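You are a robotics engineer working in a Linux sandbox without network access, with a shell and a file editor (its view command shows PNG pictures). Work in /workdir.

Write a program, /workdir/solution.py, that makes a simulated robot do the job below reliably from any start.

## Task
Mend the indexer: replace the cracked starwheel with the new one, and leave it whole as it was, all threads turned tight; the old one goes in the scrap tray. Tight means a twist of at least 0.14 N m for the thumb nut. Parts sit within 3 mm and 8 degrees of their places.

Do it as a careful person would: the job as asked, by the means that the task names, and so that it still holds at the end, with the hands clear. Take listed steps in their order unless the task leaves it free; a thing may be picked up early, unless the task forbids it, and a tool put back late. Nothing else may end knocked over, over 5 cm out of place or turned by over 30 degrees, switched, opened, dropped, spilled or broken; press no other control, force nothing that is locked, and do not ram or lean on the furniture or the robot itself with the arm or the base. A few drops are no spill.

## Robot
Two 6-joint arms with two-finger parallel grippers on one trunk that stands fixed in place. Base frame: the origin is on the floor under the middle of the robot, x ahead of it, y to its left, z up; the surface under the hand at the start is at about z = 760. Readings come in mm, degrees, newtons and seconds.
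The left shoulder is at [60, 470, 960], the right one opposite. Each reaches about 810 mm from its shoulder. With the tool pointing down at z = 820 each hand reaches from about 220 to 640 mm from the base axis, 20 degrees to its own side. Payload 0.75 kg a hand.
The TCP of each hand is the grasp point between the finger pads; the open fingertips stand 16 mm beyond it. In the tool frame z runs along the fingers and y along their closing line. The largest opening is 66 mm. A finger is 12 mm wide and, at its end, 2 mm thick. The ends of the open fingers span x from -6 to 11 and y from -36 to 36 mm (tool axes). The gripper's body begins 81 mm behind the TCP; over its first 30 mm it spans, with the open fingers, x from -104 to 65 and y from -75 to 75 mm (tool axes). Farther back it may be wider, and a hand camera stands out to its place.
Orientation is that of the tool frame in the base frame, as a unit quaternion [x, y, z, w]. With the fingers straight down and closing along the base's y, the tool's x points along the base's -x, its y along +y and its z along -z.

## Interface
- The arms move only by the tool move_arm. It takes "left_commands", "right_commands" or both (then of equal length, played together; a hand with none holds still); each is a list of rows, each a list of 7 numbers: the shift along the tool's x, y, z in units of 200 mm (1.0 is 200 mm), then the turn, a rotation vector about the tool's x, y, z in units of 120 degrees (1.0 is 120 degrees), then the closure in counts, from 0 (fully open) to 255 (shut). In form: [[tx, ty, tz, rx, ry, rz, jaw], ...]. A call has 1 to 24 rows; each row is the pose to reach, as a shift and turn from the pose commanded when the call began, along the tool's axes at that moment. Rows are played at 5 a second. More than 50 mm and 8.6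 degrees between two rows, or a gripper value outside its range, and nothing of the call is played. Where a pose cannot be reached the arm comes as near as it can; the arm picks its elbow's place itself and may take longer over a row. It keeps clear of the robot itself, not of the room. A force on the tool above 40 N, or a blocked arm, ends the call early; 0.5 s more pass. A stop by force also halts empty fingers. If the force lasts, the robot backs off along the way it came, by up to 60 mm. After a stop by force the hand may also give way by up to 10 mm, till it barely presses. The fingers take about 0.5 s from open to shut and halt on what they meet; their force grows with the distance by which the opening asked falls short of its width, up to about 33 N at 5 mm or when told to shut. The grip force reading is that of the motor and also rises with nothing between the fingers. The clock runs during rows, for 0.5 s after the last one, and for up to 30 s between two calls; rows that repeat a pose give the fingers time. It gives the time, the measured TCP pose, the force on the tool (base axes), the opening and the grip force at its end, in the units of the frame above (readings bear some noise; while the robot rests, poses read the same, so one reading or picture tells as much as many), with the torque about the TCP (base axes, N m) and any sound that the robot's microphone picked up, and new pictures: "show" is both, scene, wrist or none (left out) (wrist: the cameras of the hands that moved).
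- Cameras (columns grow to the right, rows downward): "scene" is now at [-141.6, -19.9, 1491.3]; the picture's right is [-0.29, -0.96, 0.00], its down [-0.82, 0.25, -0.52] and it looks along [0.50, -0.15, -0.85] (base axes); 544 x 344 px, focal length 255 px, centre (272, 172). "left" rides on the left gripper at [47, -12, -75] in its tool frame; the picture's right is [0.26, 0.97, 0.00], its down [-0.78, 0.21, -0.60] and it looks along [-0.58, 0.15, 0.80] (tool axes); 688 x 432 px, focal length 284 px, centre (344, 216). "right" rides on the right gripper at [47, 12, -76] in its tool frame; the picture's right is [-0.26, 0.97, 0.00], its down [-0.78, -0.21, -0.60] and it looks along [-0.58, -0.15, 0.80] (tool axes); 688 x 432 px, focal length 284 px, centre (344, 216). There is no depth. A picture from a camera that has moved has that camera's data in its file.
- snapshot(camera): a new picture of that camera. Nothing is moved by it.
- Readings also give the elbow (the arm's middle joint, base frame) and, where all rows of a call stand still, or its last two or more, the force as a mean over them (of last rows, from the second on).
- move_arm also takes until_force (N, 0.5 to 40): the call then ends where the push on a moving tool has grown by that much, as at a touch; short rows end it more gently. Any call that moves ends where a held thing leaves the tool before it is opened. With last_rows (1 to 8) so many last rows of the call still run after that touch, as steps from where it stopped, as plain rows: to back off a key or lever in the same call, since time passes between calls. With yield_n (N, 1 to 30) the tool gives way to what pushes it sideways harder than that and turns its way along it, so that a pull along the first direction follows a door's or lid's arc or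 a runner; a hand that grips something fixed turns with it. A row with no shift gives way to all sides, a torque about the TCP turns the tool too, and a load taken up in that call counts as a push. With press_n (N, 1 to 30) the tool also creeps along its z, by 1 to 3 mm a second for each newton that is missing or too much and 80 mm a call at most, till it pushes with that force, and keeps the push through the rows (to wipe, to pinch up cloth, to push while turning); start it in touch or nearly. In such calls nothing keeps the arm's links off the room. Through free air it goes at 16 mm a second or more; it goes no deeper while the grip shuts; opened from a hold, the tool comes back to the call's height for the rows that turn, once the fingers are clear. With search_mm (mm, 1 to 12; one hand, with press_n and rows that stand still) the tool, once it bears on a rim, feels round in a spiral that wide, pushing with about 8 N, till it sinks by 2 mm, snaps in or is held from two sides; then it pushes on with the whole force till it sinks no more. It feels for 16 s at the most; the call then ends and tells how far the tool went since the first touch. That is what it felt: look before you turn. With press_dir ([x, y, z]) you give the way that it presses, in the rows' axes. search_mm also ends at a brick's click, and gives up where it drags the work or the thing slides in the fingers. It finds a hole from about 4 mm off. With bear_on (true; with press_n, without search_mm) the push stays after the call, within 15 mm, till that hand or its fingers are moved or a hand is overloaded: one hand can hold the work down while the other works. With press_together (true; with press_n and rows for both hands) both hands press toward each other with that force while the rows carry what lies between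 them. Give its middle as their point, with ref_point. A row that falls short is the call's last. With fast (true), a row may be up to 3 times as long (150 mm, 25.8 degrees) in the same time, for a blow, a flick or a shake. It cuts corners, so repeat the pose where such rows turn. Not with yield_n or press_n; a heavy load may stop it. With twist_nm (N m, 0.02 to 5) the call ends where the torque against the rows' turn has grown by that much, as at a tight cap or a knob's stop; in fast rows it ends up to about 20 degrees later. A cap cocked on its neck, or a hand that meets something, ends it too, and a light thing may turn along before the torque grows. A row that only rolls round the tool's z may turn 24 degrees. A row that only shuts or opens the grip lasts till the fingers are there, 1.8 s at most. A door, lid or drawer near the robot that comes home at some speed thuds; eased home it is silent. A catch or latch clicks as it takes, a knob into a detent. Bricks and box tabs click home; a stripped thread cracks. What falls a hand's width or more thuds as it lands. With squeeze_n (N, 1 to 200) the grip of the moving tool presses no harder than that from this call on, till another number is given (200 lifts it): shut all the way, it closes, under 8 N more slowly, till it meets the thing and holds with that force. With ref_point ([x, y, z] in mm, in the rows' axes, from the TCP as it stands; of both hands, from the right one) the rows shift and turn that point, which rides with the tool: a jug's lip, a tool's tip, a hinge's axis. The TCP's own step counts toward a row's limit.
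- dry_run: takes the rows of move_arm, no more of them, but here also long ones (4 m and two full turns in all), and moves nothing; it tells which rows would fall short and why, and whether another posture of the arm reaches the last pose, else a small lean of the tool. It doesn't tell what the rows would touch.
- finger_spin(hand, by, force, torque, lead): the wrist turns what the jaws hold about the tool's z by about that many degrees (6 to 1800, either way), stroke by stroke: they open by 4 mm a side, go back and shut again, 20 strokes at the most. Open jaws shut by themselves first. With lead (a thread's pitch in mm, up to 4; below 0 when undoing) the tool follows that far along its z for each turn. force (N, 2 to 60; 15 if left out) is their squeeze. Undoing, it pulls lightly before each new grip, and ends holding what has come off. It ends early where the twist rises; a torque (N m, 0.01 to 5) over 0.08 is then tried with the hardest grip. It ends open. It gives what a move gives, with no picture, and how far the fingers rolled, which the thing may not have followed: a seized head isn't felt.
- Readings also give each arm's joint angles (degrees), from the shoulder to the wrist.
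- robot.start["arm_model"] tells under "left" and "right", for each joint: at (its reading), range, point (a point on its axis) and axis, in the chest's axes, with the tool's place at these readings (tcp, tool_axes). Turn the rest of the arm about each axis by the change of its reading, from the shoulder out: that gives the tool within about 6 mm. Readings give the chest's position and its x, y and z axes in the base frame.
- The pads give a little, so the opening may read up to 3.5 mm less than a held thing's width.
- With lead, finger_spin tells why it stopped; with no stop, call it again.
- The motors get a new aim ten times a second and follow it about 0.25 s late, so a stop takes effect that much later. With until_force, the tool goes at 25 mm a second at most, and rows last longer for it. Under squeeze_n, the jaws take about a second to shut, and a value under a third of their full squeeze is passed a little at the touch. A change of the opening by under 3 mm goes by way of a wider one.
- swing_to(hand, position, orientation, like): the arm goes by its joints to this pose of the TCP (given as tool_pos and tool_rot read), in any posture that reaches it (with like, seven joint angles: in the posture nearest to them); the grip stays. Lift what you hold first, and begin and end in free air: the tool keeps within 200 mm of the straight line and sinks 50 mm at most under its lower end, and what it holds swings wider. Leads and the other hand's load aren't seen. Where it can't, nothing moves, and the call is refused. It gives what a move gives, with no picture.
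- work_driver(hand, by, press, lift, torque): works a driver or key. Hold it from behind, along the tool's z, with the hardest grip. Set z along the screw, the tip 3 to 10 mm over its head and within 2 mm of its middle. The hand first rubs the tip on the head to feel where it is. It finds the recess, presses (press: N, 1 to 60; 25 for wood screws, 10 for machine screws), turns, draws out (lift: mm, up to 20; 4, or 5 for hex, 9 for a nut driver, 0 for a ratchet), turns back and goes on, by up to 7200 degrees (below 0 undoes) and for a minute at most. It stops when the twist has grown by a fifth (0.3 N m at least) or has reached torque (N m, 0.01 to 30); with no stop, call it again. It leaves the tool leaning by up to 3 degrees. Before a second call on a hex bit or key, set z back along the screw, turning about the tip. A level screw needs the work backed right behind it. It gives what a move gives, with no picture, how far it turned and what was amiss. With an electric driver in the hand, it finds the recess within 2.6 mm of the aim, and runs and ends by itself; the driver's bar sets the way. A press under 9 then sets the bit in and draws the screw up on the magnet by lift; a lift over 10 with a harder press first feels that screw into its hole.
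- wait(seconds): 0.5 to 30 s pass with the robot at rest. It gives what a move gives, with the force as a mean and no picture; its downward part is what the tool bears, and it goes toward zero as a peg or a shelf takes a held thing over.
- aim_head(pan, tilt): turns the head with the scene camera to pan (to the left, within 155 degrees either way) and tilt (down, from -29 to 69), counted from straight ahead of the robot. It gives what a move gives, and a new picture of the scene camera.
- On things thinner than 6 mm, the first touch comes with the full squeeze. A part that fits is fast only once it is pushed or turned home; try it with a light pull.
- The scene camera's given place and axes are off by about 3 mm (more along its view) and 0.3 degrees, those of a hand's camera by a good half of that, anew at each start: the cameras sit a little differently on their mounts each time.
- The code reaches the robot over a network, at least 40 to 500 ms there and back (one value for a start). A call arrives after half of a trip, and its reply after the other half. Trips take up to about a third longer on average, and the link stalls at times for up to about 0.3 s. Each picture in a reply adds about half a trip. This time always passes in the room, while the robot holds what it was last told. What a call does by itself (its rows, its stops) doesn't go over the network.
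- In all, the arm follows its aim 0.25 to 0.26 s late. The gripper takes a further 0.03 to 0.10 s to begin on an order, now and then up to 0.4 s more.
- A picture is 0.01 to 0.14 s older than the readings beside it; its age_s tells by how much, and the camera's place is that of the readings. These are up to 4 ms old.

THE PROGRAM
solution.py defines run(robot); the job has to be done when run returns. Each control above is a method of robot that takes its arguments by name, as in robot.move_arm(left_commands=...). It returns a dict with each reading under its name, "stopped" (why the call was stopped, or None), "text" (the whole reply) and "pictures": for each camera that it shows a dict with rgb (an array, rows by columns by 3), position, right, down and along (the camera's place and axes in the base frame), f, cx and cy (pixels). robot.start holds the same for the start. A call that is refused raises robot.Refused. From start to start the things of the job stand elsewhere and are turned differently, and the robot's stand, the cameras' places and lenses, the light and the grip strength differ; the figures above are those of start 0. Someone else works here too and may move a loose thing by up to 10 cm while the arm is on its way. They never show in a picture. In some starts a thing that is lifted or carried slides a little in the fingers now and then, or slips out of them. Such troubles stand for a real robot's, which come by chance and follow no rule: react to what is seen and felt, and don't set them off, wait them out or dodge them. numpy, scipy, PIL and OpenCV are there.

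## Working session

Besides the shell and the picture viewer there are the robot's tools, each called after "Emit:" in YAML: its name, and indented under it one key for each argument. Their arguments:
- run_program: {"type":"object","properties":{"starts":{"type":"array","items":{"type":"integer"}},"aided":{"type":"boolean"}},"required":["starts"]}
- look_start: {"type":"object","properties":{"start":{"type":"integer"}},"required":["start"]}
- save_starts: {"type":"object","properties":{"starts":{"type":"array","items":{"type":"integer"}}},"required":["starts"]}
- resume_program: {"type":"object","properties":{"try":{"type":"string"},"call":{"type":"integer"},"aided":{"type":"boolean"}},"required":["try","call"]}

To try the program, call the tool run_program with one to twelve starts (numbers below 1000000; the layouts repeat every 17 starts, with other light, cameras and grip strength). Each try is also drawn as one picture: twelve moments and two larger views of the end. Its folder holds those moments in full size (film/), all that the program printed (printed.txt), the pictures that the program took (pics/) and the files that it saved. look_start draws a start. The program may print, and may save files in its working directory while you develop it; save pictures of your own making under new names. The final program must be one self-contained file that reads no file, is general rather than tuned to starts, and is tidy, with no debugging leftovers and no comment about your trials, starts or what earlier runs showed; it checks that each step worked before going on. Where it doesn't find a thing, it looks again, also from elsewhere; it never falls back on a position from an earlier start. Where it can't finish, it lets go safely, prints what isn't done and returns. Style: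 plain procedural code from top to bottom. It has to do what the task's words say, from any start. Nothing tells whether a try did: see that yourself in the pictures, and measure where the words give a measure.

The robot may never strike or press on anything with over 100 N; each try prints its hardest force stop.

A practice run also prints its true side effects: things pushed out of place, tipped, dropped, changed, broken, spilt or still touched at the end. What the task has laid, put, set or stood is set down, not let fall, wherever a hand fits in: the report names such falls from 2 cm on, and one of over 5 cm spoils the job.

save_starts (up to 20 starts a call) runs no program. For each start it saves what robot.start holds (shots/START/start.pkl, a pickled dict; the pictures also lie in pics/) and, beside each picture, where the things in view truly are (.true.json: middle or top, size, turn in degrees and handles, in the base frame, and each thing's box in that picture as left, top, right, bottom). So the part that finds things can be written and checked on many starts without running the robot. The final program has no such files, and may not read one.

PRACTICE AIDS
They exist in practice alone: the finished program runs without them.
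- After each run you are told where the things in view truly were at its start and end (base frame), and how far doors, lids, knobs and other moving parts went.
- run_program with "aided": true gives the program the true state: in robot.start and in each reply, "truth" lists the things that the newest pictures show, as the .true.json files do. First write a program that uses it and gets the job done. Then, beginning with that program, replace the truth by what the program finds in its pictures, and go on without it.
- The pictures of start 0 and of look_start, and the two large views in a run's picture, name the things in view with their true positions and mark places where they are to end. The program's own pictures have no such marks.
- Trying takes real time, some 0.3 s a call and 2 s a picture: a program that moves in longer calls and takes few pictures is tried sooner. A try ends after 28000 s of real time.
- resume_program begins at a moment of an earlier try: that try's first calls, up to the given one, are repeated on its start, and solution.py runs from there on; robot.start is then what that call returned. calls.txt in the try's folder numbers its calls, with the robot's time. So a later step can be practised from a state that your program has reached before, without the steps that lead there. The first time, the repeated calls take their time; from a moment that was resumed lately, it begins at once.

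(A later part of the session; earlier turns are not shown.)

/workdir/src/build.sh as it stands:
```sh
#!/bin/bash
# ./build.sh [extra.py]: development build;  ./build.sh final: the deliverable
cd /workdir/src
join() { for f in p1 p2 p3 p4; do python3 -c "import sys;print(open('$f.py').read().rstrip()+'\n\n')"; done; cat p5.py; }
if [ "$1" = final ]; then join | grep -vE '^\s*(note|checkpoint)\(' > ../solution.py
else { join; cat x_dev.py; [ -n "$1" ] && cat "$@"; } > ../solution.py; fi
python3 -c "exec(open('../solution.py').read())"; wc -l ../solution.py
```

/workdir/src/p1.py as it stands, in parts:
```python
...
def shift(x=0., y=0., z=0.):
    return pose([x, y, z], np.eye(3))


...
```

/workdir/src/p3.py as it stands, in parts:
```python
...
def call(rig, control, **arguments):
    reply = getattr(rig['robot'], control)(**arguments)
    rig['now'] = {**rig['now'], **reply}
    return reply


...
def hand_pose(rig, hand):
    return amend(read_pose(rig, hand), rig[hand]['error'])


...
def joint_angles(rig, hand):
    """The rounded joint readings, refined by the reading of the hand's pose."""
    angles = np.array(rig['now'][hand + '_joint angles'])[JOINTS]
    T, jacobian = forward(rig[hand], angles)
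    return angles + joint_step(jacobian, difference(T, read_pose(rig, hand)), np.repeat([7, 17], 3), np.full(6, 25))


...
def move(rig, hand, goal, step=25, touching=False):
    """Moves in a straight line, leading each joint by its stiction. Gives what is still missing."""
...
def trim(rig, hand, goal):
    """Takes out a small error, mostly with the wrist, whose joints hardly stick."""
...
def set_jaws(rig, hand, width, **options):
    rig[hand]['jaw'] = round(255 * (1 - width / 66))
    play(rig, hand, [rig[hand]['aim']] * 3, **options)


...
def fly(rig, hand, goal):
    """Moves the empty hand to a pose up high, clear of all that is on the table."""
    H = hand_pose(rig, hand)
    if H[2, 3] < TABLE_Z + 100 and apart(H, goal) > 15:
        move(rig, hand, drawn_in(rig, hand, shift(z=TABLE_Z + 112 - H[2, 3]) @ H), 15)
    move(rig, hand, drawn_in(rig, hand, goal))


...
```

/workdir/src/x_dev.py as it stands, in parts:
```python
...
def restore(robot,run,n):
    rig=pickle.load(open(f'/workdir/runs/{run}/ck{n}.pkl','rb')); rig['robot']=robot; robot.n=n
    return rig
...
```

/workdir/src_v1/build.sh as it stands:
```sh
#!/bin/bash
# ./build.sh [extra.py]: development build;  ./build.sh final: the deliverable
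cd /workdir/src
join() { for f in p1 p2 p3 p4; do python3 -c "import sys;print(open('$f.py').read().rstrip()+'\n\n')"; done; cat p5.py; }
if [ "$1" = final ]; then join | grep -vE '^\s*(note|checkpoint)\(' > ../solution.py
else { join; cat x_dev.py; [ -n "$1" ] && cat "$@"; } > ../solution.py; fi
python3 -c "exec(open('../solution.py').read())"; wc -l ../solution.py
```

Emit:
run_program:
  starts: [100,101,102,103,104,105,106,107,108,109,110,111]
  aided: true

```text
start 100: the program ran to its end; ended at 606 s after 406 calls; force stops 0; side effects: none; picture: runs/022_start100/film.png
truly, at the start (base frame, mm): new starwheel middle [480.0, -116.0, 770.0], turned 36.0 degrees; thrust collar middle [460.0, 62.0, 817.0], turned -90.0 degrees; thumb nut middle [460.0, 62.0, 831.0], turned -90.0 degrees; cracked starwheel middle [460.0, 62.0, 801.0], turned -90.0 degrees; scrap tray top [370.0, 220.0, 764.0], turned -90.0 degrees; driver disc middle [462.0, 5.0, 794.0], turned to 0.0 degrees (shut 0.0, open 360.0); scrap tray middle [370.0, 220.0, 771.0], turned -90.0 degrees; indexer leaflet middle [551.0, 375.0, 893.0], turned -90.0 degrees
truly, at the end (base frame, mm): new starwheel middle [460.0, 62.0, 801.0], turned 91.0 degrees; thrust collar middle [460.0, 62.0, 817.0], turned -95.0 degrees; thumb nut middle [460.0, 62.0, 831.0], turned -117.0 degrees; cracked starwheel middle [368.0, 216.0, 774.0], turned -96.0 degrees; scrap tray top [370.0, 220.0, 764.0], turned -90.0 degrees; scrap tray middle [370.0, 220.0, 771.0], turned -90.0 degrees; indexer leaflet middle [551.0, 375.0, 893.0], turned -90.0 degrees
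truly, parts that move: driver disc turns from 0 (shut) to 360 (open) degrees: 0 at the start, 0 to 0.1 on the way, 0 at the end
The indexer is mended and the cracked starwheel is in the scrap tray.

start 101: the program ran to its end; ended at 628 s after 395 calls; force stops 0; side effects: none; picture: runs/022_start101/film.png
truly, at the start (base frame, mm): new starwheel middle [480.0, -173.0, 770.0], turned -60.0 degrees; thrust collar middle [410.0, 12.0, 817.0], turned -90.0 degrees; thumb nut middle [410.0, 12.0, 831.0], turned -90.0 degrees; cracked starwheel middle [410.0, 12.0, 801.0], turned -90.0 degrees; scrap tray top [320.0, 170.0, 764.0], turned -90.0 degrees; scrap tray middle [320.0, 170.0, 771.0], turned -90.0 degrees; driver disc middle [412.0, -45.0, 794.0], turned to 0.0 degrees (shut 0.0, open 360.0); indexer leaflet middle [501.0, 325.0, 893.0], turned -90.0 degrees
truly, at the end (base frame, mm): new starwheel middle [410.0, 12.0, 801.0], turned -1.0 degrees; thrust collar middle [410.0, 12.0, 817.0], turned -92.0 degrees; thumb nut middle [410.0, 12.0, 831.0], turned -114.0 degrees; cracked starwheel middle [325.0, 164.0, 774.0], turned -90.0 degrees; scrap tray top [320.0, 170.0, 764.0], turned -90.0 degrees; scrap tray middle [320.0, 170.0, 771.0], turned -90.0 degrees; indexer leaflet middle [501.0, 325.0, 893.0], turned -90.0 degrees; driver disc middle [412.0, -45.0, 794.0], turned to -0.7 degrees (shut 0.0, open 360.0)
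truly, parts that move: driver disc turns from 0 (shut) to 360 (open) degrees: 0 at the start, -0.7 to 0 on the way, -0.7 at the end
The indexer is mended and the cracked starwheel is in the scrap tray.

start 102: the program ran to its end; ended at 608 s after 415 calls; force stops 0; side effects: none; picture: runs/022_start102/film.png
truly, at the start (base frame, mm): new starwheel middle [362.0, -214.0, 770.0], turned 16.0 degrees; thrust collar middle [410.0, 12.0, 817.0], turned -90.0 degrees; thumb nut middle [410.0, 12.0, 831.0], turned -90.0 degrees; cracked starwheel middle [410.0, 12.0, 801.0], turned -90.0 degrees; scrap tray top [320.0, 170.0, 764.0], turned -90.0 degrees; scrap tray middle [320.0, 170.0, 771.0], turned -90.0 degrees; driver disc middle [412.0, -45.0, 794.0], turned to 0.0 degrees (shut 0.0, open 360.0); indexer leaflet middle [501.0, 325.0, 893.0], turned -90.0 degrees
truly, at the end (base frame, mm): new starwheel middle [410.0, 12.0, 801.0], turned 89.0 degrees; thrust collar middle [410.0, 12.0, 817.0], turned -90.0 degrees; thumb nut middle [410.0, 12.0, 831.0], turned 10.0 degrees; cracked starwheel middle [327.0, 167.0, 774.0], turned -89.0 degrees; scrap tray top [320.0, 170.0, 764.0], turned -90.0 degrees; scrap tray middle [320.0, 170.0, 771.0], turned -90.0 degrees; indexer leaflet middle [501.0, 325.0, 893.0], turned -90.0 degrees; driver disc middle [412.0, -45.0, 794.0], turned to 0.0 degrees (shut 0.0, open 360.0)
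truly, parts that move: driver disc turns from 0 (shut) to 360 (open) degrees: 0 at the start, 0 to 0 on the way, 0 at the end
The indexer is mended and the cracked starwheel is in the scrap tray.

start 103: the program ran to its end; ended at 617 s after 391 calls; force stops 0; side effects: none; picture: runs/022_start103/film.png
truly, at the start (base frame, mm): new starwheel middle [378.0, -336.0, 770.0], turned -124.0 degrees; thrust collar middle [410.0, -38.0, 817.0], turned -90.0 degrees; thumb nut middle [410.0, -38.0, 831.0], turned -90.0 degrees; cracked starwheel middle [410.0, -38.0, 801.0], turned -90.0 degrees; scrap tray top [320.0, 120.0, 764.0], turned -90.0 degrees; scrap tray middle [320.0, 120.0, 771.0], turned -90.0 degrees; driver disc middle [412.0, -95.0, 794.0], turned to 0.0 degrees (shut 0.0, open 360.0); indexer leaflet middle [494.0, 272.0, 893.0], turned -89.0 degrees
truly, at the end (base frame, mm): new starwheel middle [410.0, -38.0, 801.0], turned -91.0 degrees; thrust collar middle [410.0, -38.0, 817.0], turned -91.0 degrees; thumb nut middle [410.0, -38.0, 831.0], turned -12.0 degrees; cracked starwheel middle [320.0, 121.0, 774.0], turned -90.0 degrees; scrap tray top [320.0, 120.0, 764.0], turned -90.0 degrees; indexer leaflet middle [494.0, 272.0, 893.0], turned -89.0 degrees; scrap tray middle [320.0, 120.0, 771.0], turned -90.0 degrees; driver disc middle [412.0, -95.0, 794.0], turned to -0.8 degrees (shut 0.0, open 360.0)
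truly, parts that move: driver disc turns from 0 (shut) to 360 (open) degrees: 0 at the start, -0.9 to 0 on the way, -0.8 at the end
The indexer is mended and the cracked starwheel is in the scrap tray.

start 104: the program ran to its end; ended at 708 s after 420 calls; force stops 0; side effects: none; picture: runs/022_start104/film.png
truly, at the start (base frame, mm): new starwheel middle [397.0, -158.0, 770.0], turned -174.0 degrees; thrust collar middle [410.0, 12.0, 817.0], turned -90.0 degrees; thumb nut middle [410.0, 12.0, 831.0], turned -90.0 degrees; cracked starwheel middle [410.0, 12.0, 801.0], turned -90.0 degrees; scrap tray top [320.0, 170.0, 764.0], turned -90.0 degrees; scrap tray middle [320.0, 170.0, 771.0], turned -90.0 degrees; driver disc middle [412.0, -45.0, 794.0], turned to 0.0 degrees (shut 0.0, open 360.0); indexer leaflet middle [493.0, 330.0, 893.0], turned -90.0 degrees
truly, at the end (base frame, mm): new starwheel middle [410.0, 12.0, 801.0], turned 180.0 degrees; thrust collar middle [410.0, 12.0, 817.0], turned -101.0 degrees; thumb nut middle [410.0, 12.0, 831.0], turned -112.0 degrees; cracked starwheel middle [324.0, 167.0, 774.0], turned -90.0 degrees; scrap tray top [320.0, 170.0, 764.0], turned -90.0 degrees; indexer leaflet middle [493.0, 330.0, 893.0], turned -90.0 degrees; scrap tray middle [320.0, 170.0, 771.0], turned -90.0 degrees; driver disc middle [412.0, -45.0, 794.0], turned to 0.0 degrees (shut 0.0, open 360.0)
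truly, parts that move: driver disc turns from 0 (shut) to 360 (open) degrees: 0 at the start, 0 to 0 on the way, 0 at the end
The indexer is mended and the cracked starwheel is in the scrap tray.

start 105: the program ran to its end; ended at 604 s after 397 calls; force stops 0; side effects: none; picture: runs/022_start105/film.png
truly, at the start (base frame, mm): new starwheel middle [324.0, -274.0, 770.0], turned -46.0 degrees; thrust collar middle [410.0, -38.0, 817.0], turned -90.0 degrees; thumb nut middle [410.0, -38.0, 831.0], turned -90.0 degrees; cracked starwheel middle [410.0, -38.0, 801.0], turned -90.0 degrees; scrap tray top [320.0, 120.0, 764.0], turned -90.0 degrees; driver disc middle [412.0, -95.0, 794.0], turned to 0.0 degrees (shut 0.0, open 360.0); scrap tray middle [320.0, 120.0, 771.0], turned -90.0 degrees; indexer leaflet middle [494.0, 266.0, 893.0], turned -91.0 degrees
truly, at the end (base frame, mm): new starwheel middle [410.0, -38.0, 801.0], turned 0.0 degrees; thumb nut middle [410.0, -38.0, 831.0], turned 120.0 degrees; cracked starwheel middle [329.0, 115.0, 774.0], turned -89.0 degrees; scrap tray top [320.0, 120.0, 764.0], turned -90.0 degrees; indexer leaflet middle [494.0, 266.0, 893.0], turned -91.0 degrees; scrap tray middle [320.0, 120.0, 771.0], turned -90.0 degrees; driver disc middle [412.0, -95.0, 794.0], turned to -0.1 degrees (shut 0.0, open 360.0)
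truly, parts that move: driver disc turns from 0 (shut) to 360 (open) degrees: 0 at the start, -0.1 to 0 on the way, -0.1 at the end
The indexer is mended and the cracked starwheel is in the scrap tray.

start 106: the program ran to its end; ended at 675 s after 423 calls; force stops 0; side effects: none; picture: runs/022_start106/film.png
truly, at the start (base frame, mm): new starwheel middle [480.0, -241.0, 770.0], turned -161.0 degrees; thrust collar middle [460.0, -38.0, 817.0], turned -90.0 degrees; thumb nut middle [460.0, -38.0, 831.0], turned -90.0 degrees; cracked starwheel middle [460.0, -38.0, 801.0], turned -90.0 degrees; scrap tray top [370.0, 120.0, 764.0], turned -90.0 degrees; scrap tray middle [370.0, 120.0, 771.0], turned -90.0 degrees; driver disc middle [462.0, -95.0, 794.0], turned to 0.0 degrees (shut 0.0, open 360.0); indexer leaflet middle [545.0, 297.0, 893.0], turned -91.0 degrees
truly, at the end (base frame, mm): new starwheel middle [460.0, -38.0, 801.0], turned -91.0 degrees; thumb nut middle [460.0, -38.0, 831.0], turned -11.0 degrees; cracked starwheel middle [369.0, 120.0, 774.0], turned -91.0 degrees; scrap tray top [370.0, 120.0, 764.0], turned -90.0 degrees; scrap tray middle [370.0, 120.0, 771.0], turned -90.0 degrees; indexer leaflet middle [545.0, 297.0, 893.0], turned -91.0 degrees; driver disc middle [462.0, -95.0, 794.0], turned to 0.5 degrees (shut 0.0, open 360.0)
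truly, parts that move: driver disc turns from 0 (shut) to 360 (open) degrees: 0 at the start, 0 to 0.5 on the way, 0.5 at the end
The indexer is mended and the cracked starwheel is in the scrap tray.

start 107: the program ran to its end; ended at 559 s after 385 calls; force stops 0; side effects: none; picture: runs/022_start107/film.png
truly, at the start (base frame, mm): new starwheel middle [332.0, -176.0, 770.0], turned 133.0 degrees; thrust collar middle [410.0, 62.0, 817.0], turned -90.0 degrees; thumb nut middle [410.0, 62.0, 831.0], turned -90.0 degrees; cracked starwheel middle [410.0, 62.0, 801.0], turned -90.0 degrees; scrap tray top [320.0, 220.0, 764.0], turned -90.0 degrees; driver disc middle [412.0, 5.0, 794.0], turned to 0.0 degrees (shut 0.0, open 360.0); scrap tray middle [320.0, 220.0, 771.0], turned -90.0 degrees; indexer leaflet middle [499.0, 359.0, 893.0], turned -90.0 degrees
truly, at the end (base frame, mm): new starwheel middle [410.0, 62.0, 801.0], turned 179.0 degrees; thrust collar middle [410.0, 62.0, 817.0], turned -90.0 degrees; thumb nut middle [410.0, 62.0, 831.0], turned -118.0 degrees; cracked starwheel middle [322.0, 219.0, 774.0], turned -91.0 degrees; scrap tray top [320.0, 220.0, 764.0], turned -90.0 degrees; scrap tray middle [320.0, 220.0, 771.0], turned -90.0 degrees; indexer leaflet middle [499.0, 359.0, 893.0], turned -90.0 degrees; driver disc middle [412.0, 5.0, 794.0], turned to -0.3 degrees (shut 0.0, open 360.0)
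truly, parts that move: driver disc turns from 0 (shut) to 360 (open) degrees: 0 at the start, -0.3 to 0 on the way, -0.3 at the end
The indexer is mended and the cracked starwheel is in the scrap tray.

start 108: the program ran to its end; ended at 540 s after 374 calls; force stops 0; side effects: none; picture: runs/022_start108/film.png
truly, at the start (base frame, mm): new starwheel middle [438.0, -118.0, 770.0], turned -16.0 degrees; thrust collar middle [410.0, 112.0, 817.0], turned -90.0 degrees; thumb nut middle [410.0, 112.0, 831.0], turned -90.0 degrees; cracked starwheel middle [410.0, 112.0, 801.0], turned -90.0 degrees; scrap tray top [320.0, 270.0, 764.0], turned -90.0 degrees; driver disc middle [412.0, 55.0, 794.0], turned to 0.0 degrees (shut 0.0, open 360.0); scrap tray middle [320.0, 270.0, 771.0], turned -90.0 degrees; indexer leaflet middle [497.0, 426.0, 893.0], turned -89.0 degrees
truly, at the end (base frame, mm): new starwheel middle [410.0, 112.0, 801.0], turned -1.0 degrees; thrust collar middle [410.0, 112.0, 817.0], turned -82.0 degrees; thumb nut middle [410.0, 112.0, 831.0], turned -118.0 degrees; cracked starwheel middle [319.0, 271.0, 774.0], turned -90.0 degrees; scrap tray top [320.0, 270.0, 764.0], turned -90.0 degrees; scrap tray middle [320.0, 270.0, 771.0], turned -90.0 degrees; indexer leaflet middle [497.0, 426.0, 893.0], turned -89.0 degrees; driver disc middle [412.0, 55.0, 794.0], turned to -0.2 degrees (shut 0.0, open 360.0)
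truly, parts that move: driver disc turns from 0 (shut) to 360 (open) degrees: 0 at the start, -0.2 to 0 on the way, -0.2 at the end
The indexer is mended and the cracked starwheel is in the scrap tray.

start 109: the program ran to its end; ended at 600 s after 402 calls; force stops 0; side effects: none; picture: runs/022_start109/film.png
truly, at the start (base frame, mm): new starwheel middle [409.0, -275.0, 770.0], turned -67.0 degrees; thrust collar middle [410.0, -38.0, 817.0], turned -90.0 degrees; thumb nut middle [410.0, -38.0, 831.0], turned -90.0 degrees; cracked starwheel middle [410.0, -38.0, 801.0], turned -90.0 degrees; scrap tray top [320.0, 120.0, 764.0], turned -90.0 degrees; scrap tray middle [320.0, 120.0, 771.0], turned -90.0 degrees; driver disc middle [412.0, -95.0, 794.0], turned to 0.0 degrees (shut 0.0, open 360.0); indexer leaflet middle [501.0, 275.0, 893.0], turned -90.0 degrees
truly, at the end (base frame, mm): new starwheel middle [410.0, -38.0, 801.0], turned 1.0 degrees; thrust collar middle [410.0, -38.0, 817.0], turned -58.0 degrees; thumb nut middle [410.0, -38.0, 831.0], turned -13.0 degrees; cracked starwheel middle [324.0, 113.0, 774.0], turned -91.0 degrees; scrap tray top [320.0, 120.0, 764.0], turned -90.0 degrees; indexer leaflet middle [501.0, 275.0, 893.0], turned -90.0 degrees; scrap tray middle [320.0, 120.0, 771.0], turned -90.0 degrees; driver disc middle [412.0, -95.0, 794.0], turned to -0.0 degrees (shut 0.0, open 360.0)
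truly, parts that move: driver disc turns from 0 (shut) to 360 (open) degrees: 0 at the start, 0 to 0 on the way, -0 at the end
The indexer is mended and the cracked starwheel is in the scrap tray.

start 110: the program ran to its end; ended at 718 s after 488 calls; force stops 0; side effects: none; picture: runs/022_start110/film.png
truly, at the start (base frame, mm): new starwheel middle [422.0, -256.0, 770.0], turned 113.0 degrees; thrust collar middle [460.0, -38.0, 817.0], turned -90.0 degrees; thumb nut middle [460.0, -38.0, 831.0], turned -90.0 degrees; cracked starwheel middle [460.0, -38.0, 801.0], turned -90.0 degrees; scrap tray top [370.0, 120.0, 764.0], turned -90.0 degrees; scrap tray middle [370.0, 120.0, 771.0], turned -90.0 degrees; driver disc middle [462.0, -95.0, 794.0], turned to 0.0 degrees (shut 0.0, open 360.0); indexer leaflet middle [545.0, 270.0, 893.0], turned -89.0 degrees
truly, at the end (base frame, mm): new starwheel middle [460.0, -38.0, 801.0], turned 179.0 degrees; thrust collar middle [460.0, -38.0, 817.0], turned -91.0 degrees; thumb nut middle [460.0, -38.0, 831.0], turned -15.0 degrees; cracked starwheel middle [376.0, 111.0, 774.0], turned -90.0 degrees; scrap tray top [370.0, 120.0, 764.0], turned -90.0 degrees; scrap tray middle [370.0, 120.0, 771.0], turned -90.0 degrees; indexer leaflet middle [545.0, 270.0, 893.0], turned -89.0 degrees; driver disc middle [462.0, -95.0, 794.0], turned to 2.0 degrees (shut 0.0, open 360.0)
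truly, parts that move: driver disc turns from 0 (shut) to 360 (open) degrees: 0 at the start, 0 to 2 on the way, 2 at the end
The indexer is mended and the cracked starwheel is in the scrap tray.

start 111: the program ran to its end; ended at 559 s after 400 calls; force stops 0; side effects: none; picture: runs/022_start111/film.png
truly, at the start (base frame, mm): new starwheel middle [338.0, -243.0, 770.0], turned -55.0 degrees; thrust collar middle [410.0, 12.0, 817.0], turned -90.0 degrees; thumb nut middle [410.0, 12.0, 831.0], turned -90.0 degrees; cracked starwheel middle [410.0, 12.0, 801.0], turned -90.0 degrees; scrap tray top [320.0, 170.0, 764.0], turned -90.0 degrees; scrap tray middle [320.0, 170.0, 771.0], turned -90.0 degrees; driver disc middle [412.0, -45.0, 794.0], turned to 0.0 degrees (shut 0.0, open 360.0); indexer leaflet middle [501.0, 325.0, 893.0], turned -90.0 degrees
truly, at the end (base frame, mm): new starwheel middle [410.0, 12.0, 801.0], turned 0.0 degrees; thrust collar middle [410.0, 12.0, 817.0], turned -80.0 degrees; thumb nut middle [410.0, 12.0, 831.0], turned -112.0 degrees; cracked starwheel middle [324.0, 168.0, 774.0], turned -90.0 degrees; scrap tray top [320.0, 170.0, 764.0], turned -90.0 degrees; scrap tray middle [320.0, 170.0, 771.0], turned -90.0 degrees; indexer leaflet middle [501.0, 325.0, 893.0], turned -90.0 degrees; driver disc middle [412.0, -45.0, 794.0], turned to -0.3 degrees (shut 0.0, open 360.0)
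truly, parts that move: driver disc turns from 0 (shut) to 360 (open) degrees: 0 at the start, -0.3 to 0 on the way, -0.3 at the end
The indexer is mended and the cracked starwheel is in the scrap tray.
```

```bash
cd /workdir && cat > dev/sm.py <<'EOF'
import sys,re,pickle,numpy as np
for d in sys.argv[1:]:
    L=[l.split() for l in open(d+'/notes.txt') if l.strip() and l.split()[0].isdigit() and len(l.split())>1]
    def q(*key):
        out=[]
        for l in L:
            if tuple(l[1:1+len(key)])==key:
                out.append(float(next(x for x in l[1+len(key):] if re.fullmatch(r'-?\d+\.\d\d',x))))
        return out
    m=lambda *k:'%.2f/%d'%(min(q(*k),default=0),len(q(*k)))
    tight=[l for l in L if l[1]=='tighten']
    st,log=pickle.load(open(d+'/log.pkl','rb'))
    F=max(np.linalg.norm(r[h+'_contact_force']) for _,_,r in log for h in('left','right') if h+'_contact_force' in r)
    cnt=lambda k:sum(l[1]==k for l in L)
    print(d.split('_')[-1],'surv',m('survey','indexer'),'idx',m('indexer'),'site',m('site'),'post',m('on','post'),'sight',m('sight'),'closer',m('closer'),'held',m('held'),'lev',cnt('level'),'aim',cnt('aim'),'undo',cnt('undo'),'do',cnt('do'),'tight',len(tight),tight[-1][2:4] if tight else '','F%.0f'%F)
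EOF
python3 dev/sm.py runs/022*; python3 dev/ev.py runs/022*
```

```text
start100 surv 0.89/1 idx 0.89/2 site 0.63/18 post 0.83/6 sight 0.11/10 closer 0.05/9 held 0.78/9 lev 10 aim 6 undo 18 do 18 tight 2 ['0.41', '0.08'] F16
start101 surv 0.88/1 idx 0.79/2 site 0.65/18 post 0.83/6 sight 0.81/8 closer 0.82/8 held 0.86/9 lev 10 aim 6 undo 18 do 18 tight 2 ['0.32', '0.11'] F21
start102 surv 0.91/1 idx 0.82/2 site 0.61/19 post 0.77/6 sight 0.00/10 closer 0.00/9 held 0.84/10 lev 10 aim 7 undo 19 do 18 tight 2 ['0.47', '0.10'] F17
start103 surv 0.83/1 idx 0.86/2 site 0.58/18 post 0.86/6 sight 0.77/8 closer 0.78/8 held 0.82/9 lev 11 aim 6 undo 19 do 18 tight 2 ['0.32', '0.10'] F16
start104 surv 0.90/1 idx 0.88/2 site 0.63/18 post 0.89/6 sight 0.81/8 closer 0.86/8 held 0.89/9 lev 10 aim 6 undo 18 do 18 tight 2 ['0.34', '0.09'] F22
start105 surv 0.90/1 idx 0.76/2 site 0.65/18 post 0.91/6 sight 0.78/8 closer 0.80/8 held 0.86/9 lev 10 aim 6 undo 20 do 18 tight 2 ['0.30', '0.07'] F15
start106 surv 0.88/1 idx 0.68/2 site 0.59/18 post 0.89/6 sight 0.78/8 closer 0.77/8 held 0.86/9 lev 12 aim 6 undo 19 do 18 tight 2 ['0.32', '0.08'] F18
start107 surv 0.88/1 idx 0.85/2 site 0.63/18 post 0.86/6 sight 0.79/8 closer 0.85/8 held 0.86/9 lev 11 aim 6 undo 18 do 18 tight 2 ['0.43', '0.09'] F15
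start108 surv 0.88/1 idx 0.89/2 site 0.64/19 post 0.83/6 sight 0.23/10 closer 0.10/9 held 0.80/10 lev 10 aim 7 undo 18 do 18 tight 2 ['0.43', '0.08'] F18
start109 surv 0.87/1 idx 0.83/2 site 0.65/18 post 0.89/6 sight 0.77/8 closer 0.82/8 held 0.86/9 lev 12 aim 6 undo 19 do 18 tight 2 ['0.35', '0.08'] F18
start110 surv 0.89/1 idx 0.87/2 site 0.62/21 post 0.89/7 sight 0.10/10 closer 0.02/9 held 0.88/10 lev 13 aim 7 undo 19 do 18 tight 2 ['0.36', '0.09'] F17
start111 surv 0.86/1 idx 0.74/2 site 0.61/19 post 0.76/6 sight 0.78/8 closer 0.79/8 held 0.77/10 lev 9 aim 7 undo 18 do 18 tight 2 ['0.30', '0.08'] F14
runs/022_start100
    239 t=358 thrust collar moved [296.  87. 766.] -> [304.  48. 766.] tilt 1
    240 t=358 thrust collar moved [304.  48. 766.] -> [309.  21. 766.] tilt 0
    241 t=359 thrust collar moved [309.  21. 766.] -> [311.  10. 766.] tilt 0
runs/022_start102
    196 t=282 new starwheel moved [ 362. -214.  770.] -> [ 376. -279.  770.] tilt 0
    197 t=282 new starwheel moved [ 376. -279.  770.] -> [ 381. -298.  770.] tilt 0
runs/022_start108
    171 t=246 new starwheel moved [ 438. -118.  770.] -> [436. -63. 770.] tilt 0
runs/022_start110
    254 t=366 new starwheel moved [ 422. -256.  770.] -> [ 467. -322.  770.] tilt 0
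    255 t=366 new starwheel moved [ 467. -322.  770.] -> [ 469. -326.  770.] tilt 0
```

```bash
cd /workdir && awk '$1>=232 && $1<=256' runs/022_start100/notes.txt | cut -c1-150; echo; awk '$1>=190 && $1<=212' runs/022_start102/notes.txt | cut -c1-150; echo; awk '$1>=165 && $1<=185' runs/022_start108/notes.txt | cut -c1-150; echo; grep -vE "grasp thumb|undo|do up|site|held" runs/022_start110/notes.txt | awk '$1>=120 && $1<=350' | cut -c1-150 | head -60; grep -h " indexer" runs/022_start106/notes.txt
```

```text
233 site 0.63 [-0.8  0.6 -0.1  0.3  0.1  0.2] [ 6.9 -0.6 -3.4  3.9 -1.1 -1.5]
233 on post new wheel 0.89 [ 0.2  0.4 31.  -0.  -0.   0.8] (460.0, 62.0, 31.0, 91.0, 0)
233 CHECKPOINT fitting the new starwheel 233 348.90
237 sight collar 0.90 [298.1  82.  758.5   0.   -0.   -0.4] (296.0, 87.0, 0.0, -92.0, 0)
240 closer collar 0.05 [291.2  84.5 753.6   0.   -0.    0. ]
242 sight collar 0.11 [285.1  64.4 760.    0.    0.   -0.4] (311.0, 10.0, 0.0, -95.0, 0)
242 sight collar 0.93 [314.    4.2 759.2   0.   -0.    0. ] (311.0, 10.0, 0.0, -95.0, 0)
245 closer collar 0.90 [314.4   4.3 759.6   0.1  -0.    8. ]
248 closer collar 0.88 [315.2   4.1 760.2   0.1  -0.   -0.2]
250 grasp collar 28.60 [ -0.4   0.  -18.5   0.   -0.    0.3]
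254 held 0.87 [ -0.3   0.1 -18.5   0.   -0.    0.3]
254 site 0.77 [ 0.3 -0.1  0.3 -0.3 -0.  -0.1] [ 6.6 -0.9 -3.7  4.1 -1.1 -1.3]
254 aim [-0.9 -0.5 88.9 -0.1  0.3 -0.1] (459.0, 61.0, 90.0, -95.0, 1)

190 indexer right 0.82 [408.5   1.3 758.4  -1.    2.4  -1.1]
194 sight new wheel 0.87 [ 362.5 -214.1  758.3    0.1   -0.2   14.8] (362.0, -214.0, 0.0, 16.0, 0)
197 closer new wheel 0.00 [ 369.3 -205.7  763.     0.    -0.3   23. ]
199 sight new wheel 0.00 [ 396.  -193.7  759.1    0.    -0.   -12.5] (381.0, -298.0, 0.0, 18.0, 0)
199 sight new wheel 0.94 [ 380.2 -299.4  757.2    0.1   -0.4   16.8] (381.0, -298.0, 0.0, 18.0, 0)
202 closer new wheel 0.87 [ 379.9 -296.8  759.     0.8    0.4  -73.4]
204 closer new wheel 0.88 [ 379.8 -297.3  759.3    0.6    0.5  -73.5]
207 grasp new wheel 22.90 [ -0.9   0.  -26.2  -0.1   0.1  -0. ]

166 indexer right 0.95 [413.9 109.8 760.1  -0.8  -1.1  -0.3]
169 sight new wheel 0.90 [ 442.8 -121.6  758.9   -0.2    0.   -15.4] (438.0, -118.0, 0.0, -16.0, 0)
172 closer new wheel 0.10 [ 444.6 -113.8  748.9   -0.3    0.    -6. ]
174 sight new wheel 0.23 [450.  -93.  755.   -0.   -0.  -38.4] (436.0, -63.0, 0.0, -15.0, 0)
174 sight new wheel 0.94 [440.5 -66.6 758.7   0.2  -0.1 -13.9] (436.0, -63.0, 0.0, -15.0, 0)
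177 closer new wheel 0.91 [441.1 -66.8 759.4  -0.2   0.  -14. ]
180 closer new wheel 0.92 [441.2 -66.3 759.5   0.    0.1 -13.9]
182 grasp new wheel 22.90 [  1.8   0.  -26.5   0.2  -0.2   0.1]

124 pull 8 0.20 [-8.3, -7.8, -12.0] (460.0, -38.0, 69.0, 136.0, 0)
131 pull 8 0.30 [-6.3, -6.6, -14.4] (460.0, -38.0, 70.0, -106.0, 0)
143 pull 8 7.19 [11.3, 12.2, -0.8] (458.0, -40.0, 82.0, 13.0, 1)
144 pull 14 13.09 [-9.1, -10.2, -1.1] (458.0, -40.0, 88.0, 13.0, 0)
152 put thumb nut 4 [ 345.7 -118.6  760.     0.     0.    -1.1] (347.0, -115.0, 0.0, -11.0, 0)
153 sight thumb nut 0.93 [ 345.9 -118.5  758.3   -0.     0.1   -0.1] (347.0, -115.0, 0.0, -11.0, 0)
153 CHECKPOINT taking off the thumb nut 153 224.40
157 on post collar 0.91 [-0.   0.  50.6 -0.  -0.   0. ] (460.0, -38.0, 51.0, -90.0, 0)
173 on post collar 0.91 [ 0.  -0.  50.6 -0.  -0.   0.1] (460.0, -38.0, 51.0, -90.0, 0)
175       move r [456.5 -43.4 836.7] [ 2.5  2.5  7.3  0.3 -0.4 -0.1] [6.5, 8.2, 0.2] 44.40
182 grasp collar 28.80 [  0.    0.  -25.3  -0.    0.1  -0.6]
183 lift [-1.2 -0.7 72.5 -0.2 -0.1  0.1] [-1.4, -2.3, -3.6] (460.0, -39.0, 77.0, -90.0, 0)
184 lift [-0.5 -0.4 90.6 -0.2  0.   0.2] [-2.7, -3.0, 0.4] (460.0, -39.0, 96.0, -90.0, 0)
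192 put collar 4 [293.  -98.5 760.    0.    0.   -0.5] (296.0, -95.0, 0.0, -89.0, 0)
193 sight collar 0.93 [292.  -98.4 758.9  -0.   -0.1  -0.4] (296.0, -95.0, 0.0, -89.0, 0)
193 CHECKPOINT taking off the collar 193 274.10
197 on post old wheel 0.90 [ 0.1  0.  30.8  0.  -0.   0. ] (460.0, -38.0, 31.0, -90.0, 0)
203 grasp old wheel 22.80 [ -0.9   0.  -27.    0.1   0.3   0. ]
204 lift [-0.1  0.5 47.2 -0.2  0.2  0.1] [1.3, 0.6, -3.5] (460.0, -38.0, 47.0, -90.0, 0)
205 lift [-1.  -0.5 62.7 -0.6  0.3 -0.2] [0.6, 1.5, -3.4] (459.0, -39.0, 62.0, -90.0, 1)
206 lift [ 0.3 -0.9 78.9 -0.9  0.2 -0.2] [-9.6, -11.0, -0.7] (460.0, -39.0, 78.0, -91.0, 1)
207 lift [-0.5  0.2 88.1 -0.9  0.2 -0.2] [-9.1, -11.4, -1.6] (459.0, -39.0, 87.0, -91.0, 1)
215 put old wheel 4 [325.1 -18.9 760.    0.    0.   -0.9] (328.0, -16.0, 0.0, -89.0, 0)
226 indexer left 0.88 [460.8 -41.8 762.8  -0.3  -0.6  -0.2]
228 sight old wheel 0.89 [328.2 -19.3 758.8  -0.   -0.4  -0. ] (328.0, -16.0, 0.0, -89.0, 0)
231 closer old wheel 0.86 [327.5 -19.1 759.1  -0.2  -0.4  -0.2]
233 closer old wheel 0.87 [326.9 -19.7 760.   -0.2  -0.2  -0.2]
235 grasp old wheel 22.80 [ -0.7   0.  -26.6  -0.1   0.1   0.1]
238 sight scrap tray 0.88 [374.9 109.3 764.1  -0.6   0.5 179. ] (370.0, 120.0, 0.0, -90.0, 0)
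244 put old wheel 4 [375.6 107.9 760.    0.    0.   -0.9] (376.0, 111.0, 4.0, -90.0, 0)
246 sight old wheel 0.85 [376.6 108.7 762.2   0.1  -0.5  -0.9] (376.0, 111.0, 4.0, -90.0, 0)
246 CHECKPOINT putting the cracked starwheel in the scrap tray 246 352.10
250       move r [ 332.5 -293.4  915.9] [ 4.9  0.8  7.4  0.9 -1.   0.1] [-4.9, -2.0, -0.6] 38.80
252 sight new wheel 0.92 [ 423.9 -263.2  758.5   -0.9   -1.1   21.7] (422.0, -256.0, 0.0, 113.0, 0)
255 closer new wheel 0.02 [ 431.9 -271.7  764.8    0.1   -1.4  -67.1]
257 sight new wheel 0.10 [ 443.8 -296.   758.3    0.    -0.    51.5] (469.0, -326.0, 0.0, 110.0, 0)
257 sight new wheel 0.96 [ 468.3 -335.4  759.9   -0.6   -0.9   18.3] (469.0, -326.0, 0.0, 110.0, 0)
260 closer new wheel 0.88 [ 470.9 -335.5  758.5    0.1   -2.3  -71.8]
263 closer new wheel 0.89 [ 470.1 -334.9  758.7    0.3   -2.4  -71.8]
267 grasp new wheel 22.80 [ -0.1   0.  -27.7  -0.1  -0.    0.1]
273 aim [-1.2  2.  88.6 -0.2 -0.3 -0.1] (458.0, -36.0, 89.0, 180.0, 0)
276 aim [-0.5 -0.6 82.  -0.1  0.1  0.3] (459.0, -39.0, 82.0, -180.0, 0)
277 level 75.50 [ 1.3  1.3 73.9  0.4 -0.2  0.2] [1.2, 1.4, 2.4] (461.0, -37.0, 74.0, -180.0, 0)
278 level 75.50 [-1.  -1.5 63.6 -0.4  0.7  0.4] [-5.0, -4.2, -2.5] (459.0, -39.0, 64.0, -179.0, 1)
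279 level 63.50 [ 0.5  1.  61.4 -0.3  0.7  0.4] [-10.0, -11.1, 0.0] (460.0, -37.0, 61.0, -180.0, 1)
280 level 63.50 [ 0.  -0.  55.7 -0.7  1.2  0.7] [-0.5, 0.5, 1.0] (460.0, -38.0, 55.0, -179.0, 1)
281 level 38.80 [ 0.4  0.3 37.9 -0.5  1.1  1. ] [-0.8, -0.6, 3.3] (460.0, -38.0, 38.0, -179.0, 1)
282 level 38.80 [-0.9  0.5 30.2 -0.7  1.7  1.9] [8.7, 8.3, 1.5] (460.0, -38.0, 31.0, 178.0, 0)
283 seat [-1.   0.4 30.1 -0.7  1.8  2. ] [-9.7, -10.3, 1.9] (460.0, -38.0, 31.0, 179.0, 0)
283 level 75.50 [-1.   0.4 30.1 -0.7  1.8  2. ] [-9.7, -10.3, 1.9] (460.0, -38.0, 31.0, 179.0, 0)
286 on post new wheel 0.89 [ 0.2  0.4 30.6 -0.  -0.  -1.3] (460.0, -38.0, 31.0, 179.0, 0)
286 CHECKPOINT fitting the new starwheel 286 424.10
290 sight collar 0.97 [289.7 -98.2 758.2   0.   -0.   -0.4] (296.0, -95.0, 0.0, -89.0, 0)
293 closer collar 0.97 [291.3 -98.4 758.5  -0.   -0.1   8. ]
295 closer collar 0.88 [291.9 -98.4 758.6  -0.1  -0.1  -0.1]
297 grasp collar 28.80 [  0.8   0.  -17.    0.4   0.1  -0.3]
301 aim [-0.   0.5 92.   1.  -0.   0.8] (461.0, -36.0, 92.0, -91.0, 1)
311 aim [-1.4 -1.  81.  -0.1 -0.   0.3] (459.0, -38.0, 81.0, -92.0, 1)
316 aim [-0.4  0.7 81.2  0.1 -0.1 -0.1] (460.0, -36.0, 81.0, -92.0, 1)
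317 level 75.50 [-1.6 -1.8 62.  -0.3  0.3 -0.1] [7.6, 8.3, -0.1] (459.0, -38.0, 62.0, -92.0, 2)
6 survey indexer 0.88 [464.2 -35.2 760.    0.   -0.   -0. ]
11 indexer right 0.89 [455.9 -35.7 760.7   1.    1.5   1.5]
203 indexer left 0.68 [455.8 -30.7 757.8  -0.2   2.6   2.2]
```

```bash
cd /workdir && cat dev/jt.py | head -30; python3 - <<'EOF'
import pickle,numpy as np
np.set_printoptions(precision=1,suppress=True,linewidth=200)
s,log=pickle.load(open('runs/022_start110/log.pkl','rb'))
for i in range(157,185):
    n,kw,r=log[i-1]
    if n=='move_arm':
        rows=np.array(kw['right_commands']); t=[(t['foot_top_z'][0]-760) for t in r.get('truth',[]) if t['name']=='thrust collar']
        print(i,len(rows),rows[-1][:3]*200,rows[-1][6],np.array(r['right_tool_pos']),np.array(r['right_joint angles'])[[0,1,3,4,5]],r['right_contact_force'],r['right_grip_width'],t)
EOF
```

```text
from ov import *
import sys
def joints(run,hand):
    st,L=pickle.load(open(f'/workdir/runs/{run}/log.pkl','rb'))
    class R: start=st
    rig=set_up(R); arm=rig[hand]
    C=read_pose(rig,hand)@FLIP; qc=joint_angles(rig,hand); out=[]
    for i,(n,kw,r) in enumerate(L):
        rig['now']={**rig['now'],**r}
        rows=kw.get(hand+'_commands')
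        if not rows: continue
        path=[]
        for row in rows:
            qc=solve(arm,C@nudge(np.array(row[:6])*ROW_UNITS)@FLIP,qc); path.append(qc)
        C=C@nudge(np.array(rows[-1][:6])*ROW_UNITS)
        q=joint_angles(rig,hand)
        if r['stopped']: C=read_pose(rig,hand)@FLIP; qc=q
        out.append((i+1,len(rows),qc,q,np.array(r[hand+'_tool_pos']),np.array(r[hand+'_contact_force']),r['text'].split('time:')[0].replace('\n',' '),C[:3,3].copy(),r['time']))
    return out
if __name__=='__main__':
    np.set_printoptions(precision=2,suppress=True,linewidth=220)
    out=joints(sys.argv[1],sys.argv[2]); rg=[tuple(map(int,a.split('-'))) for a in sys.argv[3:]]
    prev=None
    for i,n,qc,q,p,F,t,c,tm in out:
        if prev is not None and any(a<=i<=b for a,b in rg): print(i,'%2d'%n,'dcmd',(qc-prev[0])[:5],'dq',(q-prev[1])[:5],'lead',(qc-q)[:5],'q3 %.1f'%q[2],p,F,t[:80])
        prev=(qc,q)
158 3 [0. 0. 0.] 85.0 [451.1 -32.  877.2] [47.6 53.  40.2  2.  83.4] [-5.5, -6.6, 1.3] 44.4 [51.0]
159 5 [-7.1 -0.1 31.6] 85.0 [456.1 -29.3 844.2] [47.4 56.6 39.5  2.  80.7] [-8.4, -9.5, 0.0] 44.4 [51.0]
160 1 [-2.6 -0.5 -5.5] 85.0 [458.  -30.2 846.8] [47.2 56.7 38.9  1.9 81.3] [-8.8, -7.9, -0.9] 44.4 [51.0]
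162 5 [ 0.8 -3.  22. ] 85.0 [461.  -29.7 829.7] [47.  58.1 39.3  2.2 79.2] [2.4, 3.3, 1.9] 44.4 [51.0]
163 1 [ 2.1  1.7 -7.7] 85.0 [458.4 -32.7 824.5] [47.  58.2 40.1  2.2 79.3] [9.5, 9.4, -0.8] 44.4 [51.0]
164 3 [ 1.8  3.3 -9.8] 85.0 [456.2 -32.8 831.7] [47.1 56.9 41.3  2.3 79.2] [-0.3, 0.1, -3.5] 44.4 [51.0]
165 1 [-1.1 -0.8  9.2] 85.0 [457.8 -30.9 833.4] [47.1 56.9 41.1  2.3 78.8] [-5.6, -6.7, -0.4] 44.4 [51.0]
166 1 [-0.1 -1.7  5.3] 85.0 [458.7 -29.9 833.5] [47.1 57.1 40.5  2.3 78.9] [-9.9, -9.4, 0.5] 44.4 [51.0]
167 1 [ 0.2 -1.9  3.8] 85.0 [458.6 -30.5 826.7] [47.1 57.3 41.5  2.3 77.8] [5.4, 3.9, 0.5] 44.4 [51.0]
168 1 [ -1.7   2.2 -12.5] 85.0 [457.1 -32.  827.8] [47.1 57.3 41.4  2.3 78.5] [4.2, 5.6, -1.7] 44.4 [51.0]
169 1 [-1.3  1.  -2.5] 85.0 [459.7 -29.2 834.1] [47.1 57.2 40.2  2.3 78.8] [8.0, 9.4, -1.2] 44.4 [51.0]
170 2 [ 3.6 -5.9 18. ] 85.0 [459.2 -31.7 827.8] [47.1 57.7 40.5  1.9 78.8] [-1.2, -3.0, 2.5] 44.4 [51.0]
171 3 [-0.  0.  0.] 25.0 [458.7 -31.3 827.5] [47.1 57.7 40.5  2.1 78.8] [-3.1, -3.4, 0.8] 59.4 [51.0]
172 6 [ -2.5   6.5 -53.3] 25.0 [457.4 -31.6 859.5] [47.1 56.4 36.9  2.2 84. ] [0.7, 0.3, -4.0] 59.4 [51.0]
174 3 [ 0.  0. -0.] 85.0 [459.5 -29.7 864.3] [47.1 56.  36.9  2.2 83.5] [11.1, 12.1, -0.6] 44.4 [51.0]
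175 3 [ 2.8 -4.5 32.2] 85.0 [456.1 -33.3 838.5] [47.  56.3 41.1  2.2 79.9] [6.5, 8.2, 0.2] 44.4 [51.0]
176 2 [-2.9  4.9 -9.7] 85.0 [461.2 -29.7 850.7] [47.1 56.6 38.3  1.9 81.2] [6.2, 5.2, -0.2] 44.4 [51.0]
177 2 [ 4.7 -2.2  7.3] 85.0 [458.2 -32.  844.5] [47.1 56.7 39.3  2.  81.2] [4.2, 5.9, 1.1] 44.4 [51.0]
179 4 [-0.5  0.5 13. ] 85.0 [458.5 -30.4 836.7] [47.1 57.4 39.4  2.2 80.2] [-7.5, -6.8, 0.1] 44.4 [51.0]
180 3 [ -2.9   2.5 -10.8] 85.0 [460.5 -28.4 833.1] [47.1 57.3 40.4  2.2 78.3] [11.0, 10.3, -0.9] 44.4 [51.0]
181 1 [ 1.  -2.5  1.2] 85.0 [458.7 -30.3 832.8] [47.1 56.9 41.2  2.2 78.3] [5.4, 5.6, -1.9] 44.4 [51.0]
182 3 [ 0. -0.  0.] 255.0 [458.8 -30.5 837.9] [47.1 56.8 40.3  1.9 79.5] [4.3, 3.2, -0.8] 28.8 [56.0]
183 5 [ -1.5   1.4 -27.3] 255.0 [457.5 -31.4 859.4] [47.2 55.8 38.2  1.9 82.8] [-1.4, -2.3, -3.6] 28.8 [77.0]
184 5 [ 0.3 -2.2 -4.5] 255.0 [458.3 -31.1 877.5] [47.2 56.  34.3  1.9 86.7] [-2.7, -3.0, 0.4] 28.8 [96.0]
```

```bash
cd /workdir/src && cat > x7.py <<'EOF'
def watch(rig,h,tag,n=4):
    out=[hand_pose(rig,h)[2,3]]; q=[joint_angles(rig,h)[1:3]]; t=[rig['now']['time']]
    for _ in range(n):
        call(rig,'wait',seconds=.5); out.append(hand_pose(rig,h)[2,3]); q.append(joint_angles(rig,h)[1:3]); t.append(rig['now']['time'])
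    print(tag,np.array(out),'q2',np.array(q)[:,0].round(2).tolist(),'q3',np.array(q)[:,1].round(2).tolist(),'lead',(rig[h]['aim']-joint_angles(rig,h))[1:3].round(2).tolist(),'t %.1f'%(t[-1]-t[0]))
def main(robot):
    rig=restore(robot,'022_start110',153); h='right'
    fly(rig,h,rig['site']@shift(-10,0,115)); set_jaws(rig,h,44); watch(rig,h,'fly')
    for z in (84,70,84,70):
        goal=rig['site']@shift(z=z)
        move(rig,h,goal,5); watch(rig,h,f'move {z+760}')
        for k in range(2):
            trim(rig,h,goal); watch(rig,h,'  trim')
EOF
./build.sh x7.py
```

```text
1264 ../solution.py
```

Emit:
resume_program:
  try: "022_start110"
  call: 153
  aided: true

```text
start 110: the program ran to its end; ended at 305 s after 68 calls; force stops 0; side effects: none; picture: runs/023_start110/film.png
truly, at the start (base frame, mm): new starwheel middle [422.0, -256.0, 770.0], turned 113.0 degrees; thrust collar middle [460.0, -38.0, 817.0], turned -90.0 degrees; thumb nut middle [460.0, -38.0, 831.0], turned -90.0 degrees; cracked starwheel middle [460.0, -38.0, 801.0], turned -90.0 degrees; scrap tray top [370.0, 120.0, 764.0], turned -90.0 degrees; scrap tray middle [370.0, 120.0, 771.0], turned -90.0 degrees; driver disc middle [462.0, -95.0, 794.0], turned to 0.0 degrees (shut 0.0, open 360.0); indexer leaflet middle [545.0, 270.0, 893.0], turned -89.0 degrees
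truly, at the end (base frame, mm): new starwheel middle [422.0, -256.0, 770.0], turned 113.0 degrees; thrust collar middle [460.0, -38.0, 817.0], turned -90.0 degrees; thumb nut middle [347.0, -115.0, 767.0], turned -11.0 degrees; cracked starwheel middle [460.0, -38.0, 801.0], turned -90.0 degrees; scrap tray top [370.0, 120.0, 764.0], turned -90.0 degrees; driver disc middle [462.0, -95.0, 794.0], turned to 0.0 degrees (shut 0.0, open 360.0); scrap tray middle [370.0, 120.0, 771.0], turned -90.0 degrees; indexer leaflet middle [545.0, 270.0, 893.0], turned -89.0 degrees; model railcar middle [872.0, -18.0, 802.0], turned -93.0 degrees; rail car board middle [866.0, -149.0, 783.0], turned -90.0 degrees; model tram middle [868.0, -184.0, 798.0], turned -93.0 degrees
truly, parts that move: driver disc turns from 0 (shut) to 360 (open) degrees: 0 at the start, 0 to 0 on the way, 0 at the end
fly [875.1 875.1 875.5 875.5 875.5] q2 [53.63, 53.63, 53.63, 53.64, 53.66] q3 [38.99, 38.98, 38.91, 38.9, 38.87] lead [0.48, 0.47] t 4.6
move 844 [841.5 841.6 841.6 841.6 841.8] q2 [56.7, 56.73, 56.73, 56.74, 56.78] q3 [39.48, 39.4, 39.4, 39.38, 39.28] lead [0.71, 0.37] t 4.6
  trim [846.1 846.5 846.8 847.  847.2] q2 [56.72, 56.73, 56.71, 56.73, 56.73] q3 [38.58, 38.5, 38.49, 38.41, 38.38] lead [0.29, 0.42] t 4.7
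  trim [843.6 845.1 845.2 845.3 845.4] q2 [56.74, 56.75, 56.77, 56.8, 56.79] q3 [39.01, 38.7, 38.66, 38.59, 38.58] lead [0.39, 0.41] t 4.7
move 830 [832.2 832.1 831.9 831.7 831.3] q2 [57.01, 57.02, 57.04, 57.07, 57.11] q3 [40.69, 40.69, 40.7, 40.67, 40.67] lead [0.69, 0.26] t 4.6
  trim [830.  829.7 829.5 829.2 829. ] q2 [57.12, 57.14, 57.12, 57.17, 57.18] q3 [40.9, 40.91, 40.99, 40.97, 40.98] lead [0.65, 0.06] t 4.6
  trim [834.2 834.2 834.2 834.2 834.2] q2 [57.18, 57.21, 57.22, 57.22, 57.25] q3 [39.97, 39.91, 39.9, 39.89, 39.82] lead [0.28, 0.4] t 4.6
move 844 [845.1 845.4 845.6 845.8 846. ] q2 [56.79, 56.77, 56.73, 56.72, 56.7] q3 [38.67, 38.67, 38.69, 38.67, 38.67] lead [-0.69, -0.24] t 4.6
  trim [842.  841.2 841.4 841.6 841.9] q2 [56.75, 56.72, 56.7, 56.62, 56.61] q3 [39.29, 39.48, 39.51, 39.61, 39.59] lead [-0.61, -0.37] t 4.6
  trim [842.  842.3 842.5 841.6 841.8] q2 [56.6, 56.55, 56.53, 56.42, 56.41] q3 [39.6, 39.61, 39.62, 40.01, 40.01] lead [-0.49, -0.66] t 4.7
move 830 [830.8 830.5 830.  829.7 829.7] q2 [56.93, 56.94, 56.98, 57.0, 57.0] q3 [41.12, 41.14, 41.17, 41.19, 41.2] lead [0.71, 0.18] t 4.6
  trim [827.7 827.7 827.8 827.8 827.8] q2 [57.13, 57.13, 57.18, 57.19, 57.19] q3 [41.31, 41.3, 41.2, 41.19, 41.18] lead [0.52, -0.1] t 4.6
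  trim [826.7 826.9 827.1 827.5 827.7] q2 [57.23, 57.22, 57.21, 57.21, 57.2] q3 [41.31, 41.28, 41.27, 41.2, 41.19] lead [-0.02, -0.13] t 4.6
```

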